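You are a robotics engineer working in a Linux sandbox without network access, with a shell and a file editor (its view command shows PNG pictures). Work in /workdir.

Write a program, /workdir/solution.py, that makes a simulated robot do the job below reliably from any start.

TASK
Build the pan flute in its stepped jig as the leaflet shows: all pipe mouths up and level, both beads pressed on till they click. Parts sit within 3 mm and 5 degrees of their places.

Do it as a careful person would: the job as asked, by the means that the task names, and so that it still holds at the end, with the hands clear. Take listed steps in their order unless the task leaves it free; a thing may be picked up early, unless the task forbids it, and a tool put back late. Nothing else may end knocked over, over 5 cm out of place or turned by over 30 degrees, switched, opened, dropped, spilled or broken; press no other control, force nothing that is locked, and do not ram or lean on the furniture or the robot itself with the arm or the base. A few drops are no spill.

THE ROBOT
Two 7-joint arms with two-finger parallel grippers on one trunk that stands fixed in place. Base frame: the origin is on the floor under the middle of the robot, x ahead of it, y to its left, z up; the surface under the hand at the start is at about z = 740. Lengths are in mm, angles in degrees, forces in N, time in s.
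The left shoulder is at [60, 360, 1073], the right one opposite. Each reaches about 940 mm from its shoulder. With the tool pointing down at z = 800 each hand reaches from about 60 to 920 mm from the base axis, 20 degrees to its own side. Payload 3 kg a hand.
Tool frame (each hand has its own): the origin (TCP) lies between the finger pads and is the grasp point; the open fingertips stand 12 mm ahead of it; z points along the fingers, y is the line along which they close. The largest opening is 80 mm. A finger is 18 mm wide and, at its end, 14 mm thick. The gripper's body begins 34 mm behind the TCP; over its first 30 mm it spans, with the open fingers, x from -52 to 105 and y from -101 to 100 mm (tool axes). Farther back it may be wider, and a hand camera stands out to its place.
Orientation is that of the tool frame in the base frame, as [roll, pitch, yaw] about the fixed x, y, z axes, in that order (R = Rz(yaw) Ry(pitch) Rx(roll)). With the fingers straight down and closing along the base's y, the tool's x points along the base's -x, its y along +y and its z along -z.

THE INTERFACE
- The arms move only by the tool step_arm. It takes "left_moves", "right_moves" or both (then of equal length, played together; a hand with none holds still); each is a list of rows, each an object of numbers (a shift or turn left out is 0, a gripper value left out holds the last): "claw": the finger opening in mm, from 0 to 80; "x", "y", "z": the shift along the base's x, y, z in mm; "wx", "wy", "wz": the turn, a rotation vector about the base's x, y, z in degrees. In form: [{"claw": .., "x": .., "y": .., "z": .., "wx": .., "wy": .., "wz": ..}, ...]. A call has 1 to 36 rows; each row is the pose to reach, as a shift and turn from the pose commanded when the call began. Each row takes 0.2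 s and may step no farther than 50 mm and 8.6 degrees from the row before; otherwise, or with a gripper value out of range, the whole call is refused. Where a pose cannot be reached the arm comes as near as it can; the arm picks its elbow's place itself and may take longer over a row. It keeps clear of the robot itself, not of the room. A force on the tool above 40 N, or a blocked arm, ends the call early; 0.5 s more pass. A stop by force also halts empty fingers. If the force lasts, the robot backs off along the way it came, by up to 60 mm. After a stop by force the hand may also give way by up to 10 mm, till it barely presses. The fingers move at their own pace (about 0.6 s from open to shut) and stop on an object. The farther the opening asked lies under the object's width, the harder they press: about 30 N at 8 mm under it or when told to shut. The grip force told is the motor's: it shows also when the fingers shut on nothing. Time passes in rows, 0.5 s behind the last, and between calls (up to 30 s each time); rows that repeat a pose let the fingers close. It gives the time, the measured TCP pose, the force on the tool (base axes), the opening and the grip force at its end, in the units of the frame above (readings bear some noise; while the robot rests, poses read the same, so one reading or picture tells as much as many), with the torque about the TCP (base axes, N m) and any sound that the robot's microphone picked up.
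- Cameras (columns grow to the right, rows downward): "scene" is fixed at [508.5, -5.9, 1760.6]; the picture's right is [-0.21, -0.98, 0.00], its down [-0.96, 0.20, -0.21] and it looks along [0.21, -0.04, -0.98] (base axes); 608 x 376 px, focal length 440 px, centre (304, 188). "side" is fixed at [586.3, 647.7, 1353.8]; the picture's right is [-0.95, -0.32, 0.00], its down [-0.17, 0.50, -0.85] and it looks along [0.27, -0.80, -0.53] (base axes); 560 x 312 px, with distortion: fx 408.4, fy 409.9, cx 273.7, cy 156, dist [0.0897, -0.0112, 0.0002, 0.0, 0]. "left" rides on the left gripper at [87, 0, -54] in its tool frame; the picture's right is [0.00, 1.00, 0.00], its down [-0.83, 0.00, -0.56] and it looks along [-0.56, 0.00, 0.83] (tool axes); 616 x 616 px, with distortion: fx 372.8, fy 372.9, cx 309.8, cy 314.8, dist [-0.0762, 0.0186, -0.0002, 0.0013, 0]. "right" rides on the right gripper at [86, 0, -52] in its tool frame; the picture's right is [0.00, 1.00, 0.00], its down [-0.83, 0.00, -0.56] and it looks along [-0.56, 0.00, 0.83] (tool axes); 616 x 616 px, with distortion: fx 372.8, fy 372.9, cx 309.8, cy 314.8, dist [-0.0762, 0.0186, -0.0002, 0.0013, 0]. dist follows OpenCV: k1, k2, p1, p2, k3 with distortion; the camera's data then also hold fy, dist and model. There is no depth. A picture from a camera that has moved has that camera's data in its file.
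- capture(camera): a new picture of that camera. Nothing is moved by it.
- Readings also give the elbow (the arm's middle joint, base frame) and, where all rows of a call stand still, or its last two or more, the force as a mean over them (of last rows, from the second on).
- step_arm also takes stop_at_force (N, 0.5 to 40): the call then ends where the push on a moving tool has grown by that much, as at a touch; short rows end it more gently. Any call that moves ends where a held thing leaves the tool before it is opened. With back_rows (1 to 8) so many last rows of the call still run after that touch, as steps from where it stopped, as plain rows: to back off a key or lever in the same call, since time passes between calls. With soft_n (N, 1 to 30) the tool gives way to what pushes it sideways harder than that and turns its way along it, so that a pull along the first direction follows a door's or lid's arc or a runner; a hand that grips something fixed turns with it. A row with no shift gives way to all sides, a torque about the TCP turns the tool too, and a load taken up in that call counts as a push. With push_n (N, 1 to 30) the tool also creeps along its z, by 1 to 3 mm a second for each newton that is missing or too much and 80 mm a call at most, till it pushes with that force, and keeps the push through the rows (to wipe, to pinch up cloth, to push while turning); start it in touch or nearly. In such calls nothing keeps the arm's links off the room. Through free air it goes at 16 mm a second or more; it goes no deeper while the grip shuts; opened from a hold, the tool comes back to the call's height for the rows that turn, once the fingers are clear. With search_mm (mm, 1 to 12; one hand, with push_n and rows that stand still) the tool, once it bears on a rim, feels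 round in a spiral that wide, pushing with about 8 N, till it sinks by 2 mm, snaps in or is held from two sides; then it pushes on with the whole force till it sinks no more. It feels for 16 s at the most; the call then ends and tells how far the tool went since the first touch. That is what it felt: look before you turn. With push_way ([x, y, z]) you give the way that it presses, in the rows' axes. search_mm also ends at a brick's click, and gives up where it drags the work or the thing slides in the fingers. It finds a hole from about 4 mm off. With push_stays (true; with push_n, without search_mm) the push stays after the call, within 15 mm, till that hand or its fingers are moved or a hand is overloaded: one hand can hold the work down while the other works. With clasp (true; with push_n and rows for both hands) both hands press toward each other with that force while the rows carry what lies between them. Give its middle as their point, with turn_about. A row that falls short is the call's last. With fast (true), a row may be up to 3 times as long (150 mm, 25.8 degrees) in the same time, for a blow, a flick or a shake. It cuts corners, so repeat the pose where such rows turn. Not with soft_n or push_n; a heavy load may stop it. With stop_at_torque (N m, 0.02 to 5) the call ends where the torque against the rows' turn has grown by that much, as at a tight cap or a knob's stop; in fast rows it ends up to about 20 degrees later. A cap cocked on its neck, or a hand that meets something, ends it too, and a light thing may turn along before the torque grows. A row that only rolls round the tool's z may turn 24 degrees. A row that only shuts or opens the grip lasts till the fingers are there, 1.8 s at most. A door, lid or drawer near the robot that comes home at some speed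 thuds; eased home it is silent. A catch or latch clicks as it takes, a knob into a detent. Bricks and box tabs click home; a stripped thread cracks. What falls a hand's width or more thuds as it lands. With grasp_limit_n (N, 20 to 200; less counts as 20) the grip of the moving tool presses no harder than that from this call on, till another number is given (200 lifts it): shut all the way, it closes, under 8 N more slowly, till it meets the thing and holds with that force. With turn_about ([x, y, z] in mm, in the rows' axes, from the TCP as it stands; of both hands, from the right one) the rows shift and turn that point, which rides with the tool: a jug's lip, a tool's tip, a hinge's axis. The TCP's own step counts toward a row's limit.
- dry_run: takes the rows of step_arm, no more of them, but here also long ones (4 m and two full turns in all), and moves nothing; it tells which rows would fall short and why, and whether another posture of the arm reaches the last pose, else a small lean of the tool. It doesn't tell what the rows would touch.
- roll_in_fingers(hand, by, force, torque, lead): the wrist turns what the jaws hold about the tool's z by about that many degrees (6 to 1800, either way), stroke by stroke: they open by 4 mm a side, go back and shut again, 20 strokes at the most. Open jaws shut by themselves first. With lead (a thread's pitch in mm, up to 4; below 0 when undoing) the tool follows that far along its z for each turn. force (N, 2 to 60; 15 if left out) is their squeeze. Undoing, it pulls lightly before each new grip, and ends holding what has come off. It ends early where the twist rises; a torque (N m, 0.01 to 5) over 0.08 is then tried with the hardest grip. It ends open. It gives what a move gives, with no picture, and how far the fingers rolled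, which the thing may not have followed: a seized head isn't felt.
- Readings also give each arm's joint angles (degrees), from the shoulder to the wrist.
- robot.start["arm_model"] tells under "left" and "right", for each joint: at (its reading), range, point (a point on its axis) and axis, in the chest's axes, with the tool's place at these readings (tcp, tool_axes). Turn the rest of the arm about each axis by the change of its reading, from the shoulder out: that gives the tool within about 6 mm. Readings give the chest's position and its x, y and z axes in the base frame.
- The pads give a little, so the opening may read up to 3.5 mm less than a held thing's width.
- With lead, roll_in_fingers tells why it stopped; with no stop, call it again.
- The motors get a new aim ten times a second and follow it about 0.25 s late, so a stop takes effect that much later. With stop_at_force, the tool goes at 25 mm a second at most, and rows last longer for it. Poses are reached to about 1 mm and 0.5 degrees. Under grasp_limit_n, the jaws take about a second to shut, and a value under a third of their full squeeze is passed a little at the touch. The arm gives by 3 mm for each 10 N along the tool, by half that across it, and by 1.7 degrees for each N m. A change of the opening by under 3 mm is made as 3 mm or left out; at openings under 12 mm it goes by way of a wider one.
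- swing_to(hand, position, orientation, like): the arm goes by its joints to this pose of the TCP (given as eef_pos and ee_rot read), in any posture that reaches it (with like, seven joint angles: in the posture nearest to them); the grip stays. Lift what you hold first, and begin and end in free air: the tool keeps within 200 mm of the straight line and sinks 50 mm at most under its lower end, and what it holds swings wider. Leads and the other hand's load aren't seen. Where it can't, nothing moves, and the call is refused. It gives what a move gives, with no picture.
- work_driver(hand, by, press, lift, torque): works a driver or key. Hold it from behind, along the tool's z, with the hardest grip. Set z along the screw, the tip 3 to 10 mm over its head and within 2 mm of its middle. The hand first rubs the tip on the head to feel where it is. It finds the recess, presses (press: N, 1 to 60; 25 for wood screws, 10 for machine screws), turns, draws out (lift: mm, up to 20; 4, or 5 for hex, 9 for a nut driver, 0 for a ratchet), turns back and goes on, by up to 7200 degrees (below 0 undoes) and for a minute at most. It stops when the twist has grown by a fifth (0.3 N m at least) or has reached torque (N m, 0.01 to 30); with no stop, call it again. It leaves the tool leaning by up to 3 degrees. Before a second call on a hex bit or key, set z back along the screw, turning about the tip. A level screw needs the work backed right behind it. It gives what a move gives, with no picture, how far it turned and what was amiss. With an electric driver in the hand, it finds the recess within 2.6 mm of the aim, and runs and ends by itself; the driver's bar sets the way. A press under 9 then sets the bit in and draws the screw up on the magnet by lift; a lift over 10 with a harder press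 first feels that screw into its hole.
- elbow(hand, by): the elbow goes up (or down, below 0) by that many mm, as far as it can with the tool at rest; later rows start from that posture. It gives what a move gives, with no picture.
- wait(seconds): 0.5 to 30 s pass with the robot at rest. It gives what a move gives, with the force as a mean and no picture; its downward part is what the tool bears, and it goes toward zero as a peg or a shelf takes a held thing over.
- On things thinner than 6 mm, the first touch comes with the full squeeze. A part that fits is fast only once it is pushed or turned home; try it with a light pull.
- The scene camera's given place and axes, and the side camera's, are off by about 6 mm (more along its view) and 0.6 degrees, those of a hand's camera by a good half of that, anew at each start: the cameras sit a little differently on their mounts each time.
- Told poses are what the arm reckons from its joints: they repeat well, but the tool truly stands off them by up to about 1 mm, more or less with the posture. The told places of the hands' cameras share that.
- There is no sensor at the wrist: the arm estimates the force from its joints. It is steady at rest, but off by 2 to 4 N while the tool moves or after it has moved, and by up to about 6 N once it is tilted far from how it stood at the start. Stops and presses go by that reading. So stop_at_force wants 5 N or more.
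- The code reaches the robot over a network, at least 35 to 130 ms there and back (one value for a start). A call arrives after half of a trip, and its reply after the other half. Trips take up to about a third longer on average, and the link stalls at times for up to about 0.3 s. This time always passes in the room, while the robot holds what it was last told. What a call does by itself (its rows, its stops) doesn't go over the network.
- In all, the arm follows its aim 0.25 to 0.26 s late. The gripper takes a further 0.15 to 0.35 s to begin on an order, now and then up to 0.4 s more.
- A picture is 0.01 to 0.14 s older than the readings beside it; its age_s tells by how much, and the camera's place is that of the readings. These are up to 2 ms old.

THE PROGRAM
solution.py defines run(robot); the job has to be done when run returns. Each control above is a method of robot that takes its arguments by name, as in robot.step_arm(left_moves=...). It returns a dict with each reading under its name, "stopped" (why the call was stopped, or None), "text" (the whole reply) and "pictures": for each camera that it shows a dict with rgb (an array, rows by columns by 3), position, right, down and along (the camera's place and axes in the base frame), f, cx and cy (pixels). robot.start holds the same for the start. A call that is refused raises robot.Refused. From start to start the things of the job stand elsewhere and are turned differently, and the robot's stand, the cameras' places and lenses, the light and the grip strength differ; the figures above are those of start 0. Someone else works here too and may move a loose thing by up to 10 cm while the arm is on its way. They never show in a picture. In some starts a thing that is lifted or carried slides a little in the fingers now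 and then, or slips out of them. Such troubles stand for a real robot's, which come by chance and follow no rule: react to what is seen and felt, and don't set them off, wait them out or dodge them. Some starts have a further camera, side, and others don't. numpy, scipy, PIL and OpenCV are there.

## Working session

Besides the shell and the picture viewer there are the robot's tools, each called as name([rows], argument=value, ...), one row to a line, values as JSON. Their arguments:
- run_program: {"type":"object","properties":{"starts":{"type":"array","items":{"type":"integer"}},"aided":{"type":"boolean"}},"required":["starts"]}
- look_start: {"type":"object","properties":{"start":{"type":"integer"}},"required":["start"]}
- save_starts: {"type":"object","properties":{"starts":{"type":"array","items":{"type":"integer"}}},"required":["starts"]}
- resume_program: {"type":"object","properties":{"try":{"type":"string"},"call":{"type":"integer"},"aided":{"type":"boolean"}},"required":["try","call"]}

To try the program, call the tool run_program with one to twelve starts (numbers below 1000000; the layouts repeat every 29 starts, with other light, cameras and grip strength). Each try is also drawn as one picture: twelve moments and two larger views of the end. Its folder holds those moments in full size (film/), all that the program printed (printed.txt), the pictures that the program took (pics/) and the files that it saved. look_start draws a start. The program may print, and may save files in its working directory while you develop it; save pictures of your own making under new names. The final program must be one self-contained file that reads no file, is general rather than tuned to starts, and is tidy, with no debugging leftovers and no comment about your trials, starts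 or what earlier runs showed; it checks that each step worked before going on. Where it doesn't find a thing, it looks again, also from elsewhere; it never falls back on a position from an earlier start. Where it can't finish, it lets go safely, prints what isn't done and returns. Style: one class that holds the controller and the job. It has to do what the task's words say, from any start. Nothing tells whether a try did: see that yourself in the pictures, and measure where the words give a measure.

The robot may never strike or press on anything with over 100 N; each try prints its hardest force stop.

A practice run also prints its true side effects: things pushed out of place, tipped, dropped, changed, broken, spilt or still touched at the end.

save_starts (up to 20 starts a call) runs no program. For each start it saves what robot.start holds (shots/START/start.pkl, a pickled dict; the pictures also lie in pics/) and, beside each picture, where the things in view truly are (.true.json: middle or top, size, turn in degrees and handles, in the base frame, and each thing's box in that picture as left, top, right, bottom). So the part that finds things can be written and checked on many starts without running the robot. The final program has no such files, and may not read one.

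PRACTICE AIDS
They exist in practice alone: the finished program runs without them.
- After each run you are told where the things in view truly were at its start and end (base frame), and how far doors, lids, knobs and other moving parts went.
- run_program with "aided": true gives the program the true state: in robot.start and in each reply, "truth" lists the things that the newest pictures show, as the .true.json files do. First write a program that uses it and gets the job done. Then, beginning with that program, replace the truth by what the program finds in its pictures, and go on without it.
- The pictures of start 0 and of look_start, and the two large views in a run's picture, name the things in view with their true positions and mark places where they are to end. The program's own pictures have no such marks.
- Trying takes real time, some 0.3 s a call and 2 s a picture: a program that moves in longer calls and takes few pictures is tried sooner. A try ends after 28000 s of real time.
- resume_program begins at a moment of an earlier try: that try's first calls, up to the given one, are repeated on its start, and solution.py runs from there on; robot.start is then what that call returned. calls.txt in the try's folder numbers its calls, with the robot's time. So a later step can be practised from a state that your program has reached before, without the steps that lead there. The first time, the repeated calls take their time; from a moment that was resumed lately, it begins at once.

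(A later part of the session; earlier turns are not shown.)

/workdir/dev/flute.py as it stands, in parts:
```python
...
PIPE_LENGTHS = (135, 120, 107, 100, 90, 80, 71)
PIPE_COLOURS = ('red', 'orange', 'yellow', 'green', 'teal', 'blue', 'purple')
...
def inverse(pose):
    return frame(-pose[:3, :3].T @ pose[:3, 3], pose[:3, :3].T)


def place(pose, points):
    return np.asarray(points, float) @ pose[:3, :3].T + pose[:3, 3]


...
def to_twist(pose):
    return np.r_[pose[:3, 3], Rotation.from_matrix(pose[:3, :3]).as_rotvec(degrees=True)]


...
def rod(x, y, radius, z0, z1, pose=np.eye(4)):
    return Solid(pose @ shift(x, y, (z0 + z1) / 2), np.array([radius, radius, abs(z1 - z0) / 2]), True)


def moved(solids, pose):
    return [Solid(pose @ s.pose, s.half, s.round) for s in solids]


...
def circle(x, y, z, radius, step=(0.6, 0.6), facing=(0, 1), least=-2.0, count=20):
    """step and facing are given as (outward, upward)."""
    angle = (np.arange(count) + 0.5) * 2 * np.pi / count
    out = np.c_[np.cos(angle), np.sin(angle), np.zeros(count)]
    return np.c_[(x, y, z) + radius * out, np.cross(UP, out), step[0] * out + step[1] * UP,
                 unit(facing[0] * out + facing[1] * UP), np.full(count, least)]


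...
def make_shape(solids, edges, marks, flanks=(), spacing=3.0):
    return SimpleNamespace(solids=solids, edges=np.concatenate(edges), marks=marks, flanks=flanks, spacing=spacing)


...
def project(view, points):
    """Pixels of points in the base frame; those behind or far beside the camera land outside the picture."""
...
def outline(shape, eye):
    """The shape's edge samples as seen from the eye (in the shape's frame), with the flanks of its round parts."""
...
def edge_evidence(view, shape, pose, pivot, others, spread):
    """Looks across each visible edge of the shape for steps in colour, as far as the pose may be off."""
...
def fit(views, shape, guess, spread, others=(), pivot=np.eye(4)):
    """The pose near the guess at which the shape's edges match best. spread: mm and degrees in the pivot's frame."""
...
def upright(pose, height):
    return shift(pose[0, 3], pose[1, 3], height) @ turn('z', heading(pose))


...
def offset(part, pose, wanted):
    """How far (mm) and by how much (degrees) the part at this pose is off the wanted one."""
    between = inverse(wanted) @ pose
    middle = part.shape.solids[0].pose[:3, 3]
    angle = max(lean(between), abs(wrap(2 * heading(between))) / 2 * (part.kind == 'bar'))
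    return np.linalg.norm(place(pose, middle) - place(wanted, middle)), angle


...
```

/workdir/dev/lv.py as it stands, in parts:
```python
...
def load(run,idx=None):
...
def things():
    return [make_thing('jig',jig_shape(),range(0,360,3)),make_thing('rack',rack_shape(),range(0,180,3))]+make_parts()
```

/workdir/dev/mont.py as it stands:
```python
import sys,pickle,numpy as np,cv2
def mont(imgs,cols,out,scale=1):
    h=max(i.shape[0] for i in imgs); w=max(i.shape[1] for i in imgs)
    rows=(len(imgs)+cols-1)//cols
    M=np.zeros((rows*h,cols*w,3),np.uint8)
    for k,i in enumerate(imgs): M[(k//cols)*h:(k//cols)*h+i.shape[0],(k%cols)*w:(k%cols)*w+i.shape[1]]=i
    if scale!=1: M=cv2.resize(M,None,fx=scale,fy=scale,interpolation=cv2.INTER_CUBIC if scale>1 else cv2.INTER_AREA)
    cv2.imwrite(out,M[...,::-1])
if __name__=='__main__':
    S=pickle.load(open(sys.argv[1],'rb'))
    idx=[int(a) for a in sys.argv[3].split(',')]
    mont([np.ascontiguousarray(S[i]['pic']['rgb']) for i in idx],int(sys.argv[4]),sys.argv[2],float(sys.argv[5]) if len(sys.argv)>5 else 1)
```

View /workdir/v/m.png

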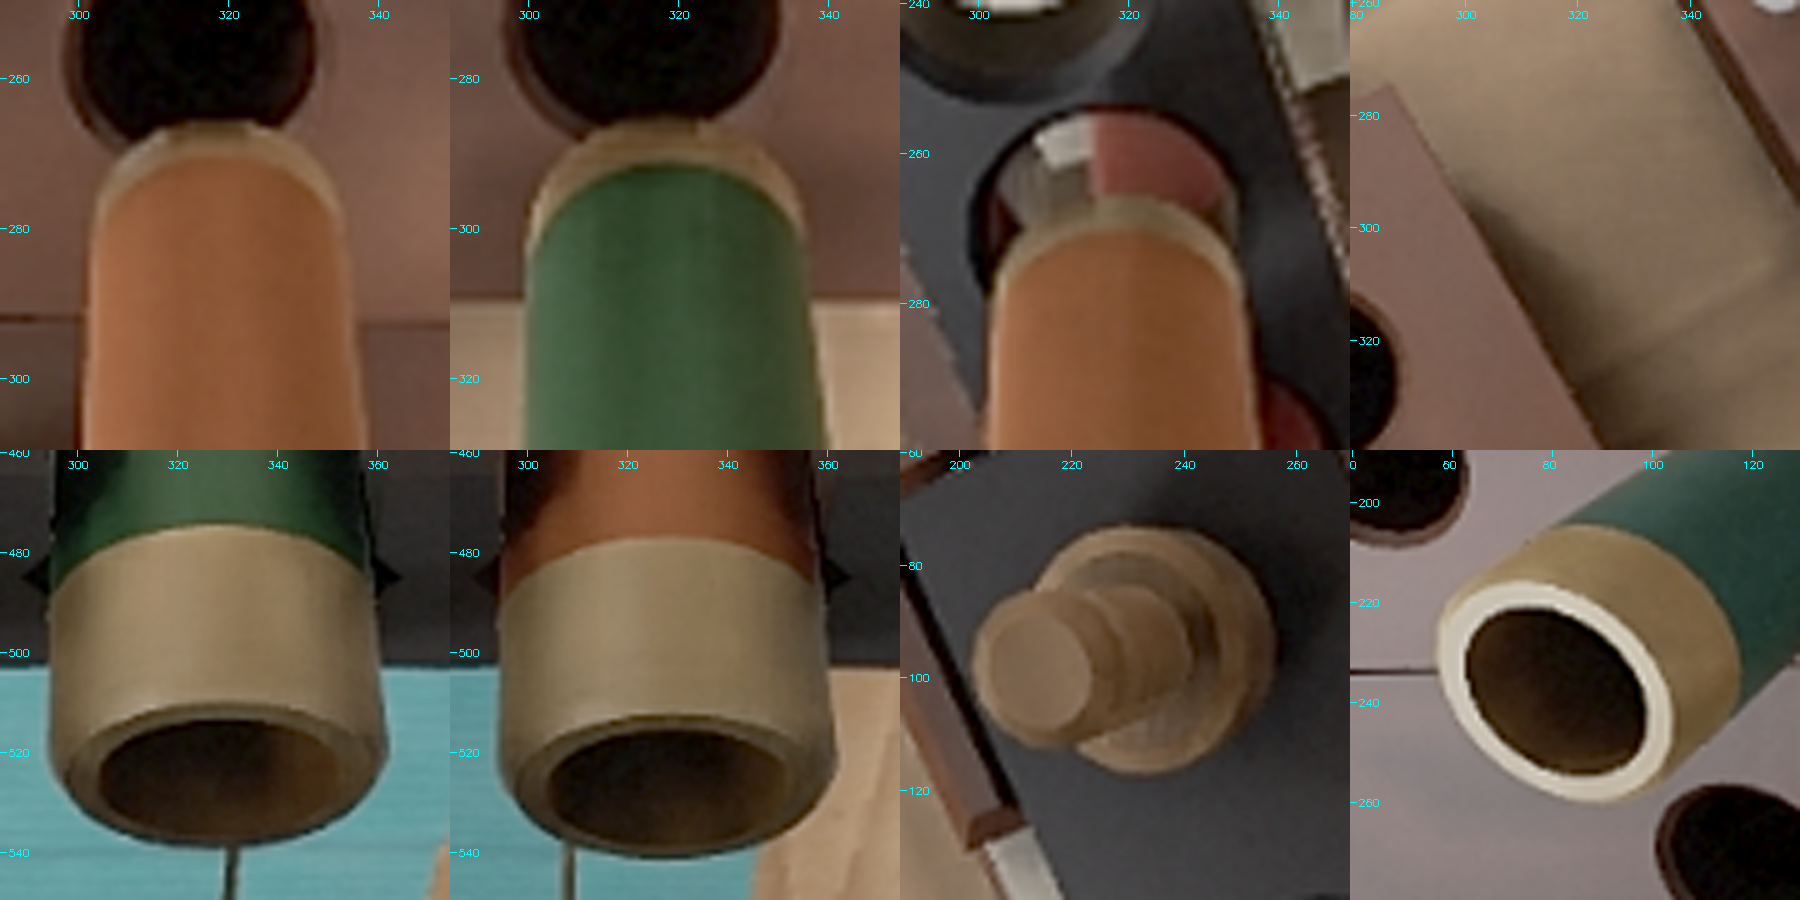

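```bash
cd /workdir; cat > dev/refit.py <<'E'
from lv import *
from mont import mont
def refit(make,G,obs,fixed=(),iters=4,width=2.0):
    """obs: list of (view,args,pose,spread,others,pivot)"""
    keys=[k for k in G if k not in fixed]
    for it in range(iters):
        H=np.eye(len(keys))*1.; b=np.zeros(len(keys)); res=[]
        for v,args,T,sp,o,pv in obs:
            sh=make(G,*args); r=fit([v],sh,T,sp,o,pv)
            if r.count<20: continue
            e=edge_evidence(v,sh,r.pose,pv,o,np.zeros(6))
            if e is None: continue
            res.append((v.id,r,to_twist(inverse(T@pv)@r.pose@pv),e))
            w=e.strength*np.exp(-.5*(e.offset/(width if it<iters-2 else 1.0))**2); j=w.argmax(1); a=np.arange(len(j)); off=e.offset[a,j]; w=w[a,j]
            eye=place(inverse(r.pose),v.pose[:3,3]); base=outline(sh,eye)
            idx=[np.argmin(abs(base[:,:6]-x[:6]).sum(1)) for x in e.edges]; J=[]
            for key in keys:
                for sg in(1,-1):
                    bb=outline(make({**G,key:G[key]+sg*1e-5},*args),eye)
                    if len(bb)==len(base): break
                J.append(sg*((project(v,place(r.pose,bb[idx,:3]))-e.pixels)*e.normal).sum(1)/1e-5 if len(bb)==len(base) else np.zeros(len(idx)))
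            J=np.array(J).T; J[abs(J)>50]=0
            W=np.sqrt(w)[:,None]; A=e.slope*W; Pm=np.diag(np.array(sp,float)**-2.)
            Jw=J*W; y=off*W[:,0]; K=np.linalg.inv(A.T@A+Pm); pr=Pm@to_twist(inverse(r.pose@pv)@T@pv)
            H+=Jw.T@Jw-Jw.T@A@K@A.T@Jw; b+=Jw.T@y-Jw.T@A@K@(A.T@y+pr)
        d=np.linalg.solve(H,b)
        for k,x in zip(keys,d): G[k]+=x+1e-4
    print({k:round(float(x),2) for k,x in G.items()},'sd',np.sqrt(np.diag(np.linalg.inv(H))).round(2),'sup',np.mean([r[1].support for r in res]).round(3))
    return res
def overlay(v,e,box=None,sc=4):
    px=e.pixels; ok=(e.strength*(abs(e.offset)<1.2)).max(1)>.15
    x0,y0,w=box or (*np.maximum((px.min(0)+px.max(0))/2-np.ptp(px,axis=0).max()/2-8,0).astype(int),int(np.ptp(px,axis=0).max()+16)); sc=600/w
    im=cv2.resize((255*(v.rgb[y0:y0+w,x0:x0+w]/255)**.7).astype(np.uint8),None,fx=sc,fy=sc,interpolation=cv2.INTER_CUBIC)
    for p,g in zip(px,ok): cv2.circle(im,tuple(int(a) for a in ((p-(x0,y0)+.5)*sc-.5)*16),20,(0,255,0) if g else (255,0,0),-1,cv2.LINE_AA,4)
    return im
def scene(v,*skip):
    TH=things(); out=[]
    for t in TH:
        p=v.d['things'][t.name]
        if t.name==v.d['held']: p=v.tool@v.d['grip']
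        if p is not None and t.name not in skip: out+=moved(t.shape.solids,p)
    return out
E
cat > dev/r_pipe.py <<'E'
from refit import *
def mk(G,L):
    edges=[circle(0,0,L,G['ro'],(0.6,0.6),count=24),circle(0,0,L,G['ri'],(0,0.6),count=24),circle(0,0,L-G['b'],G['r'],(0.6,0),count=32),circle(0,0,G['f'],G['r'],(0.6,0),count=32),circle(0,0,G['fz'],G['r'],(0.6,0),count=24)]
    return make_shape([rod(0,0,8,0,L)],edges,[],[(0,0,G['r'],G['fz'],L-1.)],4.0)
D,V=load('010_start9'); obs=[]; LL=dict(zip([c+' pipe' for c in PIPE_COLOURS],PIPE_LENGTHS)); grasp={}
for v in V:
    h=v.d['held']
    for name,pose,sup,_,_ in v.d.get('fits',[])[-2:]:
        if name in LL and not h and v.d['gap']>28 and v.d['gap']<32:
            T=upright(pose,745); obs.append((v,(LL[name],),T,(1,1,.4,.1,.1,.1),scene(v,name),np.eye(4))); grasp[name]=inverse(v.tool)@T
    if h in LL: obs.append((v,(LL[h],),v.tool@grasp[h],(.6,1,.5,.7,.7,.7),scene(v,h),inverse(grasp[h])))
G=dict(ro=7.3,ri=5.6,b=8.5,r=8.,f=7.,fz=1.)
res=refit(mk,G,obs,iters=6)
for (i,r,d,e),o in zip(res,obs):
    v=o[0]
    if v.d['held']: w=fit([v],mk(G,*o[1]),o[2],(4,1,4,1.5,6,1.5),o[4],o[5]); print(i,v.d['held'],round(r.support,2),d.round(1),round(w.support,2),to_twist(inverse(o[2]@o[5])@w.pose@o[5]).round(1))
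mont([overlay(V[i],e) for i,r,d,e in res if i in(21,37,42,20,33,49)],3,'v/m.png')
E
python dev/r_pipe.py
```

```text
{'ro': 7.14, 'ri': 5.66, 'b': 8.06, 'r': 8.0, 'f': 8.26, 'fz': 3.35} sd [0.02 0.02 0.02 0.01 0.16 0.19] sup 0.865
14 red pipe 0.89 [ 0.4 -0.   0.5 -0.2  0.4  0.1] 0.89 [ 0.2 -0.   0.6 -0.2  0.6  0.1]
15 red pipe 0.91 [ 0.5  0.1  0.5 -0.3  0.4  0.2] 0.91 [ 0.4  0.   0.5 -0.4  0.4  0.2]
16 red pipe 0.91 [ 0.5  0.   0.5 -0.4  0.4  0.2] 0.91 [ 0.5  0.   0.5 -0.4  0.4  0.2]
17 red pipe 0.8 [ 0.3  0.1  0.5 -0.5  0.   0.3] 0.86 [ 0.2  0.1  0.6 -0.5  0.   0.3]
21 orange pipe 0.83 [-0.4  0.4  0.4  0.  -0.1 -0. ] 0.84 [-0.9  0.4  0.6  0.   0.  -0. ]
22 orange pipe 0.9 [-0.3  0.3  0.3 -0.  -0.2 -0. ] 0.9 [-0.7  0.3  0.5 -0.  -0.1 -0. ]
23 orange pipe 0.87 [-0.4  0.4  0.3 -0.1 -0.2 -0. ] 0.87 [-0.8  0.4  0.6 -0.1 -0.  -0. ]
24 orange pipe 0.92 [-0.1  0.4  0.2 -0.1  0.1 -0. ] 0.92 [-0.5  0.4  0.4 -0.2  0.  -0. ]
28 yellow pipe 0.94 [ 0.   1.1 -0.2  0.2  0.1  0.1] 0.94 [ 0.1  1.1 -0.3  0.2  0.1  0.1]
29 yellow pipe 0.92 [-0.1  1.1 -0.1  0.   0.2 -0. ] 0.93 [-0.1  1.1 -0.1  0.   0.2 -0. ]
30 yellow pipe 0.93 [ 0.1  1.1 -0.2 -0.   0.2 -0. ] 0.93 [ 0.3  1.1 -0.3 -0.   0.2 -0. ]
31 yellow pipe 0.88 [-0.1  1.1 -0.2  0.1 -0.1  0. ] 0.88 [-0.   1.  -0.3  0.3 -0.3  0.1]
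35 green pipe 0.83 [ 0.1  0.7  0.6  0.1 -0.1 -0. ] 0.84 [-0.1  0.8  0.7  0.1 -0.  -0. ]
36 green pipe 0.89 [ 0.2  0.7  0.5  0.  -0.1 -0. ] 0.89 [ 0.1  0.7  0.5  0.  -0.  -0. ]
37 green pipe 0.88 [ 0.1  0.8  0.5 -0.1 -0.1 -0. ] 0.88 [-0.   0.8  0.6 -0.1  0.  -0. ]
38 green pipe 0.89 [ 0.2  0.8  0.4 -0.4  0.3 -0. ] 0.89 [ 0.   0.8  0.5 -0.4  0.4 -0. ]
42 teal pipe 0.9 [0.3 0.8 0.  0.3 0.3 0.3] 0.91 [ 0.9  0.8 -0.4  0.3  0.3  0.3]
43 teal pipe 0.87 [ 0.4  0.8 -0.   0.3  0.3  0.2] 0.9 [ 0.9  0.8 -0.4  0.3  0.3  0.2]
44 teal pipe 0.77 [ 0.4  0.8 -0.1  0.3  0.5  0.3] 0.84 [ 1.2  0.8 -0.6  0.5  0.9  0.4]
45 teal pipe 0.91 [ 0.   0.8 -0.   0.  -0.1 -0. ] 0.92 [ 0.9  0.8 -0.5  0.1 -3.5  0. ]
49 blue pipe 0.85 [ 1.   0.6  0.7 -0.2  0.3  0.1] 0.85 [ 1.1  0.6  0.7 -0.2  0.3  0.1]
50 blue pipe 0.73 [ 1.1  0.5  0.7 -0.2  0.3  0.1] 0.72 [ 1.4  0.5  0.5 -0.2 -0.2  0.1]
51 blue pipe 0.84 [ 1.1  0.4  0.6 -0.2  0.3  0.1] 0.82 [ 1.5  0.4  0.4 -0.3 -0.2  0.1]
52 blue pipe 0.78 [ 0.7  0.4  0.8  0.1 -0.3 -0. ] 0.74 [ 0.1  0.2  0.9 -0.2 -2.9  0.1]
56 purple pipe 0.82 [ 0.4  0.6  0.6 -0.2  0.2  0.1] 0.83 [ 0.2  0.6  0.8 -0.3  0.4  0.1]
57 purple pipe 0.84 [ 0.4  0.6  0.7 -0.3  0.3  0.1] 0.84 [ 0.3  0.6  0.7 -0.3  0.4  0.1]
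58 purple pipe 0.85 [ 0.3  0.5  0.7 -0.3  0.4  0.1] 0.87 [ 0.   0.5  0.9 -0.3  0.7  0.1]
59 purple pipe 0.86 [ 0.3  0.6  0.7 -0.1  0.3  0.1] 0.86 [ 0.   0.6  0.9 -0.1  0.7  0.1]
```

View /workdir/v/m.png

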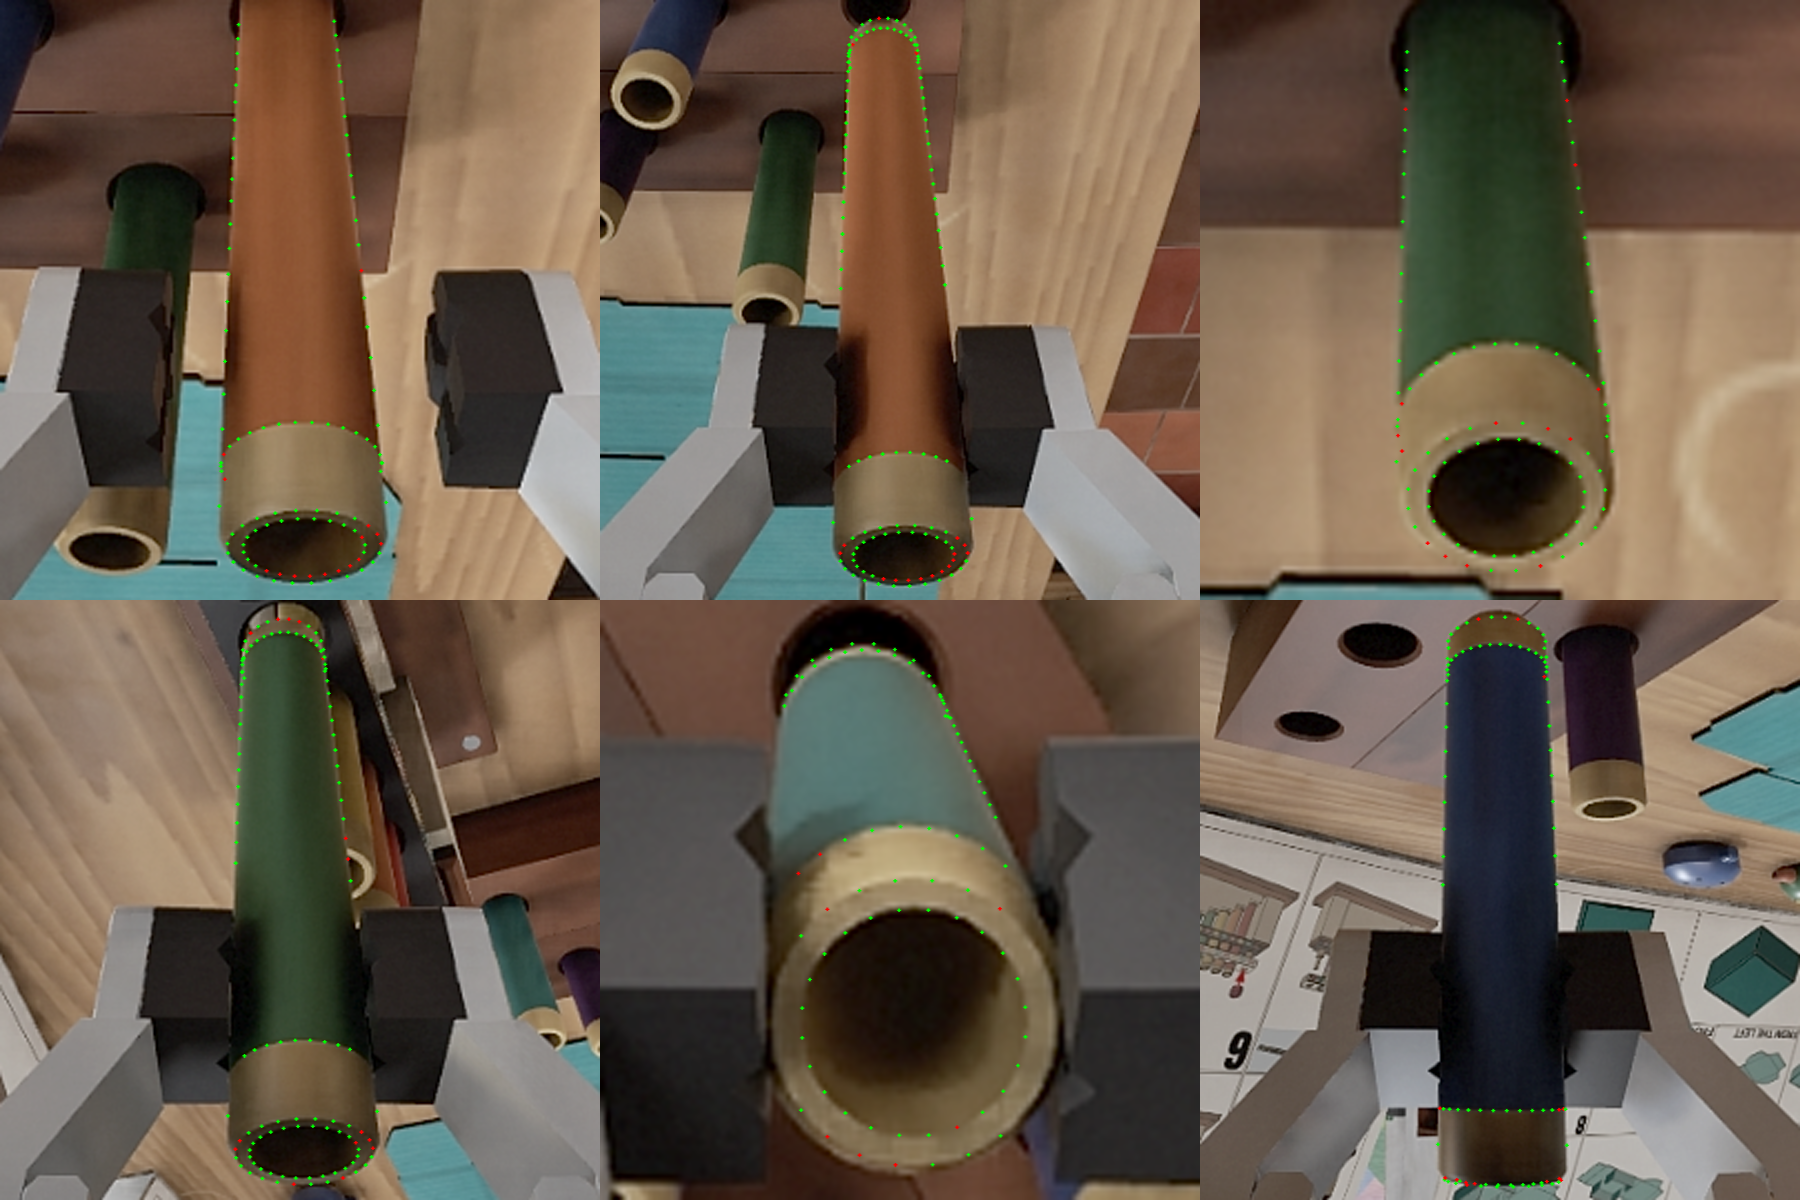

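```bash
cd /workdir; ls; ls dev dev/src runs; cat dev/build.sh; cat dev/src/00_head.py dev/src/10_geometry.py dev/src/20_shapes.py
```

```text
dev
pics
runs
shots
solution.py
start0
v
dev:
__pycache__
ba.py
build.sh
crop.py
flute.py
found.pkl
geo.py
he4.npy
hook.py
lv.py
meas.py
meas2.py
mont.py
old
r_pipe.py
refit.py
show.py
src
summ.py
summ.txt
t_col.py
t_lay.py
t_reach.py
t_search.py
t_spot.py
tl.py
x_drift.py
xlib.py
z.py

dev/src:
00_head.py
10_geometry.py
20_shapes.py
30_edges.py
40_search.py
50_arm.py
60_parts.py
70_job.py

runs:
003_start4
004_start4
005_start12
006_start7
006_start9
007_start9
008_start29
008_start32
008_start33
008_start34
008_start37
008_start40
008_start41
008_start43
008_start48
008_start51
008_start54
008_start56
009_start9
010_start9
cd /workdir; cat dev/src/[0-9]*.py > dev/flute.py
cat dev/flute.py > solution.py
if [ "$1" != final ]; then cat >> solution.py <<'F'


import sys; sys.path.insert(0, '/workdir/dev'); import hook
def run(robot):
    hook.install(globals())(robot)
F
fi
python -c "import ast;ast.parse(open('/workdir/solution.py').read())"
"""Builds the pan flute in its stepped jig, in the order of the leaflet. Lengths are in mm, angles in degrees."""
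from collections import namedtuple
from functools import lru_cache
from types import SimpleNamespace

import cv2
import numpy as np
from scipy.optimize import least_squares
from scipy.spatial.transform import Rotation

Solid = namedtuple('Solid', 'pose half round')

TABLE = 740.0
UP = np.array([0.0, 0.0, 1.0])
PIPE_LENGTHS = (135, 120, 107, 100, 90, 80, 71)
PIPE_COLOURS = ('red', 'orange', 'yellow', 'green', 'teal', 'blue', 'purple')
HOLES = np.arange(-3, 4) * 21.0
PEGS = (-90.0, 90.0)
POST = 92.0          # the jig's posts, above the table
STEP_TOP = 161.0     # a step's top plus the length of its pipe
MOUTH = 155.0        # the mouths of the seated pipes, above the table
BAR, COLLAR, PIN, BEAD, RACK = 14.0, 28.0, 54.0, 17.0, 35.0
HOVER = 55.0         # the hand's height over a grasp, before and after it
EDGE_NOISE = 1.0     # pixels
REST = np.array([0.0, 10.0, 0.0, 110.0, 0.0, 60.0, 0.0])
STRETCHED = 33.0     # the elbow joint at the edge of reach
TILTS = (0, -10, 10, -20, 20, -30, 30, -40, -48)
CALIBRATION_VIEWS = ((0, -20, 420), (80, 0, 420), (120, -30, 380), (0, 20, 480), (-75, -10, 400))   # yaw, tilt, distance

# Colours against the table's, as logarithms: brightness, red over green, blue over green; then their spreads.
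COLOURS = {
    'table': (-0.08, 0.01, 0, 0.35, 0.06, 0.07),
    'dark': (-1.6, 0, 0, 0.6, 0.3, 0.35),
    'maple': (0.42, -0.2, 0.22, 0.3, 0.06, 0.07),
    'walnut': (-0.65, 0.14, 0.11, 0.3, 0.09, 0.08),
    'ebony': (-0.9, -0.2, 0.3, 0.55, 0.07, 0.07),
    'ivory': (0.58, -0.25, 0.31, 0.2, 0.05, 0.05),
    'paper': (0.4, -0.24, 0.29, 0.3, 0.05, 0.06),
    'pink': (0.3, 0.04, 0.38, 0.3, 0.09, 0.07),
    'cane': (0.13, -0.11, 0.01, 0.25, 0.06, 0.08),
    'red': (-0.9, 0.82, 0.07, 0.35, 0.22, 0.1),
    'orange': (-0.47, 0.37, -0.25, 0.3, 0.14, 0.09),
    'yellow': (-0.31, 0.01, -0.42, 0.35, 0.07, 0.09),
    'green': (-1.09, -0.6, -0.19, 0.45, 0.22, 0.1),
    'teal': (-0.77, -0.77, 0.21, 0.4, 0.28, 0.12),
    'blue': (-0.93, -0.44, 0.74, 0.45, 0.2, 0.3),
    'purple': (-1.6, 0.21, 0.66, 0.6, 0.14, 0.3),
}


# ---------------------------------------------------------------- poses and solids

def frame(position=(0, 0, 0), axes=None):
    pose = np.eye(4)
    pose[:3, 3] = position
    if axes is not None:
        pose[:3, :3] = axes
    return pose


def turn(axis, degrees):
    return frame(axes=Rotation.from_euler(axis, degrees, degrees=True).as_matrix())


def shift(x=0.0, y=0.0, z=0.0):
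    return frame((x, y, z))


def inverse(pose):
    return frame(-pose[:3, :3].T @ pose[:3, 3], pose[:3, :3].T)


def place(pose, points):
    return np.asarray(points, float) @ pose[:3, :3].T + pose[:3, 3]


def from_twist(twist):
    """Pose from a shift in mm and a rotation vector in degrees."""
    return frame(twist[:3], Rotation.from_rotvec(twist[3:], degrees=True).as_matrix())


def to_twist(pose):
    return np.r_[pose[:3, 3], Rotation.from_matrix(pose[:3, :3]).as_rotvec(degrees=True)]


def wrap(degrees):
    return (degrees + 180.0) % 360.0 - 180.0


def heading(pose):
    return np.degrees(np.arctan2(pose[1, 0], pose[0, 0]))


def unit(vectors):
    return vectors / np.maximum(np.linalg.norm(vectors, axis=-1, keepdims=True), 1e-9)


def box(x0, x1, y0, y1, z0, z1, pose=np.eye(4)):
    low, high = np.array([x0, y0, z0], float), np.array([x1, y1, z1], float)
    return Solid(pose @ frame((low + high) / 2), abs(high - low) / 2, False)


def rod(x, y, radius, z0, z1, pose=np.eye(4)):
    return Solid(pose @ shift(x, y, (z0 + z1) / 2), np.array([radius, radius, abs(z1 - z0) / 2]), True)


def moved(solids, pose):
    return [Solid(pose @ s.pose, s.half, s.round) for s in solids]


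def distance_to(solids, points):
    """Signed distance from each point to the nearest solid."""
    best = np.full(points.shape[:-1], 1e4)
    for s in solids:
        local = np.abs((points - s.pose[:3, 3]) @ s.pose[:3, :3])
        x, y, z = np.moveaxis(local, -1, 0)
        parts = ([np.hypot(x, y) - s.half[0]] if s.round else [x - s.half[0], y - s.half[1]]) + [z - s.half[2]]
        outside = np.sqrt(sum(np.maximum(p, 0) ** 2 for p in parts))
        best = np.minimum(best, outside + np.minimum(np.maximum.reduce(parts), 0))
    return best


def hidden(solids, points, eye):
    """Tells for each point whether a solid lies between it and the eye."""
    blocked = np.zeros(len(points), bool)
    for s in solids:
        start = (eye - s.pose[:3, 3]) @ s.pose[:3, :3]
        way = (points - eye) @ s.pose[:3, :3] + 1e-9
        near, far = np.zeros(len(points)), np.ones(len(points))
        for k in (2,) if s.round else (0, 1, 2):
            a, b = (-s.half[k] - start[k]) / way[:, k], (s.half[k] - start[k]) / way[:, k]
            near, far = np.maximum(near, np.minimum(a, b)), np.minimum(far, np.maximum(a, b))
        if s.round:
            square = way[:, 0] ** 2 + way[:, 1] ** 2
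            middle = -(way[:, :2] @ start[:2]) / square
            span = np.sqrt(np.maximum(middle ** 2 - (start[:2] @ start[:2] - s.half[0] ** 2) / square, 0))
            near, far = np.maximum(near, middle - span), np.minimum(far, middle + span)
        blocked |= near < far
    return blocked


def skin(solids, spacing):
    """Points spread over the surfaces of the solids."""
    points = []
    for s in solids:
        x, y, z = (np.linspace(-h, h, int(np.ceil(2 * h / spacing)) + 1) for h in s.half)
        grid = np.stack(np.meshgrid(x, y, z, indexing='ij'), -1).reshape(-1, 3)
        if s.round:
            angle = np.linspace(0, 2 * np.pi, max(8, int(2 * np.pi * s.half[0] / spacing)), endpoint=False)
            wall = np.array([[s.half[0] * np.cos(a), s.half[0] * np.sin(a), h] for a in angle for h in z])
            grid = np.r_[wall, grid[(np.hypot(*grid[:, :2].T) < s.half[0]) & (abs(grid[:, 2]) > s.half[2] - 1e-6)]]
        else:
            grid = grid[(abs(grid) > s.half - 1e-6).any(1)]
        points.append(place(s.pose, grid))
    return np.concatenate(points)


# ---------------------------------------------------------------- the shapes of the things
# A shape has solids, edge samples, flanks (upright round walls) and marks (points of known colour).
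# An edge sample is a row of: point, tangent, a step into free air, and a direction with the least
# cosine between it and the line of sight at which the edge shows.

def line(start, end, out, facing=UP, least=-2.0, spacing=4.0):
    start, end = np.array(start, float), np.array(end, float)
    count = max(2, int(np.linalg.norm(end - start) / spacing))
    points = start + ((np.arange(count) + 0.7) / (count + 0.4))[:, None] * (end - start)
    return np.c_[points, np.tile(np.r_[unit(end - start), 0.6 * np.array(out), facing, least], (count, 1))]


def rectangle(x0, x1, y0, y1, z, rise=1, spacing=4.0):
    return np.concatenate([line((x0, y, z), (x1, y, z), (0, s, rise), spacing=spacing) for y, s in ((y0, -1), (y1, 1))]
                          + [line((x, y0, z), (x, y1, z), (s, 0, rise), spacing=spacing) for x, s in ((x0, -1), (x1, 1))])


def circle(x, y, z, radius, step=(0.6, 0.6), facing=(0, 1), least=-2.0, count=20):
    """step and facing are given as (outward, upward)."""
    angle = (np.arange(count) + 0.5) * 2 * np.pi / count
    out = np.c_[np.cos(angle), np.sin(angle), np.zeros(count)]
    return np.c_[(x, y, z) + radius * out, np.cross(UP, out), step[0] * out + step[1] * UP,
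                 unit(facing[0] * out + facing[1] * UP), np.full(count, least)]


def bore(x, z, radius, chamfer, up=1, count=20):
    """The rim of a chamfered hole: the chamfer's inner edge, or its outer one where that hides it."""
    return np.r_[circle(x, 0, z - up * chamfer, radius, (0, up * (chamfer + 0.5)), (-1, up), 0.05, count),
                 circle(x, 0, z, radius + chamfer, (0, up * 0.5), (1, -up), 0.05, count)]


def spots(xs, ys, zs):
    return np.array([(x, y, z) for x in xs for y in ys for z in zs], float)


def ring(radius, z, count=8):
    return circle(0, 0, z, radius, count=count)[:, :3]


def make_shape(solids, edges, marks, flanks=(), spacing=3.0):
    return SimpleNamespace(solids=solids, edges=np.concatenate(edges), marks=marks, flanks=flanks, spacing=spacing)


def joined(shapes, poses):
    """One shape made of several upright ones."""
    edges = [np.c_[place(pose, shape.edges[:, :3]), shape.edges[:, 3:12] @ np.kron(np.eye(3), pose[:3, :3].T), shape.edges[:, 12]]
             for shape, pose in zip(shapes, poses)]
    flanks = [(*place(pose, (x, y, (z0 + z1) / 2))[:2], radius, z0 + pose[2, 3], z1 + pose[2, 3])
              for shape, pose in zip(shapes, poses) for x, y, radius, z0, z1 in shape.flanks]
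    return make_shape([s for shape, pose in zip(shapes, poses) for s in moved(shape.solids, pose)], edges, [], flanks)


def jig_shape():
    """x runs from the longest pipe to the shortest; the origin is on the table."""
    solids = [box(-124, 124, -44.5, 44.5, 0, 12)]
    edges = [rectangle(-124, 124, -44.5, 44.5, 12, spacing=6)]
    for x, length in zip(HOLES, PIPE_LENGTHS):
        top = STEP_TOP - length
        solids.append(box(x - 10.5, x + 10.5, -16, 16, 12, top))
        edges += [rectangle(x - 10.5, x + 10.5, -16, 16, top), bore(x, top, 8.65, 0.9, count=14)]
    for s in (-1, 1):
        solids += [box(s * 78, s * 111.7, -20.8, 20.8, 12, POST), box(s * 104.5, s * 111.7, -20.8, 20.8, POST, POST + 5)]
        edges += [line((s * 78, -20.8, POST), (s * 78, 20.8, POST), (-s, 0, 1)),
                  line((s * 111.7, -20.8, POST), (s * 111.7, 20.8, POST), (s, 0, 0)),
                  line((s * 104.5, -14.6, POST), (s * 104.5, 14.6, POST), (-s, 0, 1)),
                  line((s * 104.5, -14.6, POST + 5), (s * 104.5, 14.6, POST + 5), (-s, 0, 1), (s, 0, 0), 0.05)]
        for t in (-1, 1):
            solids.append(box(s * 84.5, s * 104.5, t * 14.6, t * 20.8, POST, POST + 5))
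            edges += [line((s * 78, t * 20.8, POST), (s * 111.7, t * 20.8, POST), (0, t, 0)),
                      line((s * 84.5, t * 14.6, POST), (s * 104.5, t * 14.6, POST), (0, -t, 1)),
                      line((s * 84.5, t * 14.6, POST + 5), (s * 104.5, t * 14.6, POST + 5), (0, -t, 1), (0, t, 0), 0.05),
                      circle(s * 116, t * 36, 12.5, 3.3, count=10)]
            edges += [line((s * x, t * 20.8, 12), (s * x, t * 20.8, POST), (s * o, t, 0), spacing=6)
                      for x, o in ((78, -1), (111.7, 1))]
    steps = np.concatenate([spots([x], (-12, 12), [STEP_TOP - n]) for x, n in zip(HOLES, PIPE_LENGTHS)])
    rim = np.linspace(-110, 110, 9)
    marks = [('maple', 1.0, steps), ('maple', 0.6, spots((-95, -84, 84, 95), (-8, 8), [POST])),
             ('walnut', 1.0, spots(rim, (-38, 38), [12])),
             ('walnut', 0.4, np.r_[spots((-108, 108), (-12, 0, 12), [POST + 5]), spots((-95, 95), (-18, 18), [POST + 5])]),
             ('walnut', -0.5, np.r_[spots(rim, (-60, 60), [0]), spots((-138, 138), (-30, 0, 30), [0])])]
    return make_shape(solids, edges, marks)


def bar_shape(pegged):
    solids = [box(-104, 104, -14, 14, 0, BAR)]
    edges = [rectangle(-104, 104, -14, 14, BAR), rectangle(-104, 104, -14, 14, 0, -1, 6)]
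    edges += [bore(x, z, 8.6, 1.4, up) for x in HOLES for z, up in ((BAR, 1), (0, -1))]
    flanks = []
    for x in PEGS:
        if pegged:
            solids += [rod(x, 0, 6.4, BAR, COLLAR), rod(x, 0, 3.1, COLLAR, PIN)]
            flanks += [(x, 0, 6.4, BAR, COLLAR), (x, 0, 3.1, COLLAR, PIN)]
            edges += [circle(x, 0, COLLAR, 6.4, count=14), circle(x, 0, BAR, 6.4, count=14), circle(x, 0, PIN, 3.1, count=10)]
        else:
            edges += [bore(x, z, 4.0, 1.3, up, 14) for z, up in ((BAR, 1), (0, -1))]
    colour, along = 'ebony' if pegged else 'ivory', np.linspace(-94.5, 94.5, 10)
    marks = [(colour, 1.0, np.r_[spots(along, (-10, 10), [BAR]), spots((-100, 100), [0], [BAR])]),
             (colour, -0.6, spots(along, (-27, 27), [7])), (colour, -0.4, spots((-117, 117), (-8, 0, 8), [7])),
             ('dark', 0.4, spots(HOLES, [0], [BAR]))]
    if pegged:
        marks.append((colour, -0.3, spots(PEGS, [0], [COLLAR - 4])))
    return make_shape(solids, edges, marks, flanks)


def pipe_shape(length, colour):
    edges = [circle(0, 0, length, 7.7), circle(0, 0, length, 5.35, (0, 0.6)), circle(0, 0, length - 8.5, 8, (0.6, 0)),
             circle(0, 0, 0, 8, (0.6, 0))]
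    marks = [(colour, 1.0, spots([0], [0], np.linspace(length - 38, length - 20, 4))),
             ('cane', 0.6, ring(6.5, length)), ('dark', 0.4, spots([0], [0], [length]))]
    return make_shape([rod(0, 0, 8, 0, length)], edges, marks, [(0, 0, 8, 0, length - 8.5)])


def bead_shape():
    edges = [circle(0, 0, BEAD, 6.05), circle(0, 0, 12.7, 9.45, count=28), circle(0, 0, 1.5, 9.45, (0.6, -0.6), count=28)]
    marks = [('pink', 1.0, np.r_[ring(5, 14, 6), [(0, 0, 14)]]), ('pink', -1.0, ring(18, 10, 10))]
    return make_shape([rod(0, 0, 9.45, 1.5, 12.7), rod(0, 0, 6, 0, BEAD)], edges, marks, [(0, 0, 9.45, 1.5, 12.7)], 2.0)


def rack_shape():
    edges = [rectangle(-98, 98, -44, 44, RACK, spacing=6), rectangle(-98, 98, -44, 44, 0, 0, 6)]
    along = np.linspace(-90, 90, 8)
    marks = [('walnut', 1.0, spots(along, (-37, -12, 12, 37), [RACK])),
             ('table', 0.6, spots(along, (-64, 64), [10])), ('table', 0.3, spots((-118, 118), (-30, 0, 30), [10]))]
    return make_shape([box(-98, 98, -44, 44, 0, RACK)], edges, marks)


def leaflet_shape():
    """A tent whose printed face leans back toward +y."""
    face = shift(0, -98, 0) @ turn('x', -29)
    corners = place(face, [(-210, 0, 0), (210, 0, 0), (210, 0, 303), (-210, 0, 303)])
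    edges = [line(a, b, (0, -4, 4), spacing=10) for a, b in zip(corners, np.roll(corners, 1, 0))]
    across = np.linspace(-195, 195, 9)
    marks = [('paper', 1.0, place(face, spots(across, [0], (12, 40, 120, 220)))),
             ('table', 0.6, spots(across, [-114], [0])),
             ('paper', -0.4, place(face, spots((-226, 226), [0], (12, 40, 120))))]
    solids = [box(-210, 210, 0, 40, 0, 303, face), box(-210, 210, 0, 96, 0, 150), box(-210, 210, 45, 96, 0, 265)]
    return make_shape(solids, edges, marks)


def hand_solids(gap):
    """The two fingers, then the gripper's body and what rides on it, in the tool frame."""
    solids = []
    for s in (-1, 1):
        g = gap / 2
        solids += [box(-9, 9, s * g, s * (g + 14.5), -7, 12), box(-10, 10, s * (g + 6), s * (g + 21), -15, -7),
                   box(-11, 11, s * (g + 10), s * (g + 27.5), -34, -15)]
    return solids + [box(-21, 21, -101, 101, -60, -34), box(-29, 29, -104, 104, -104, -60), box(-52, -28, -18, 18, -83, -45),
                     box(-14, 14, -18, 18, -13, 13, shift(88, 0, -66) @ turn('y', -34)), box(20, 85, -8, 8, -100, -72),
                     rod(0, 0, 90, -150, -108), rod(0, 0, 55, -290, -150)]
```

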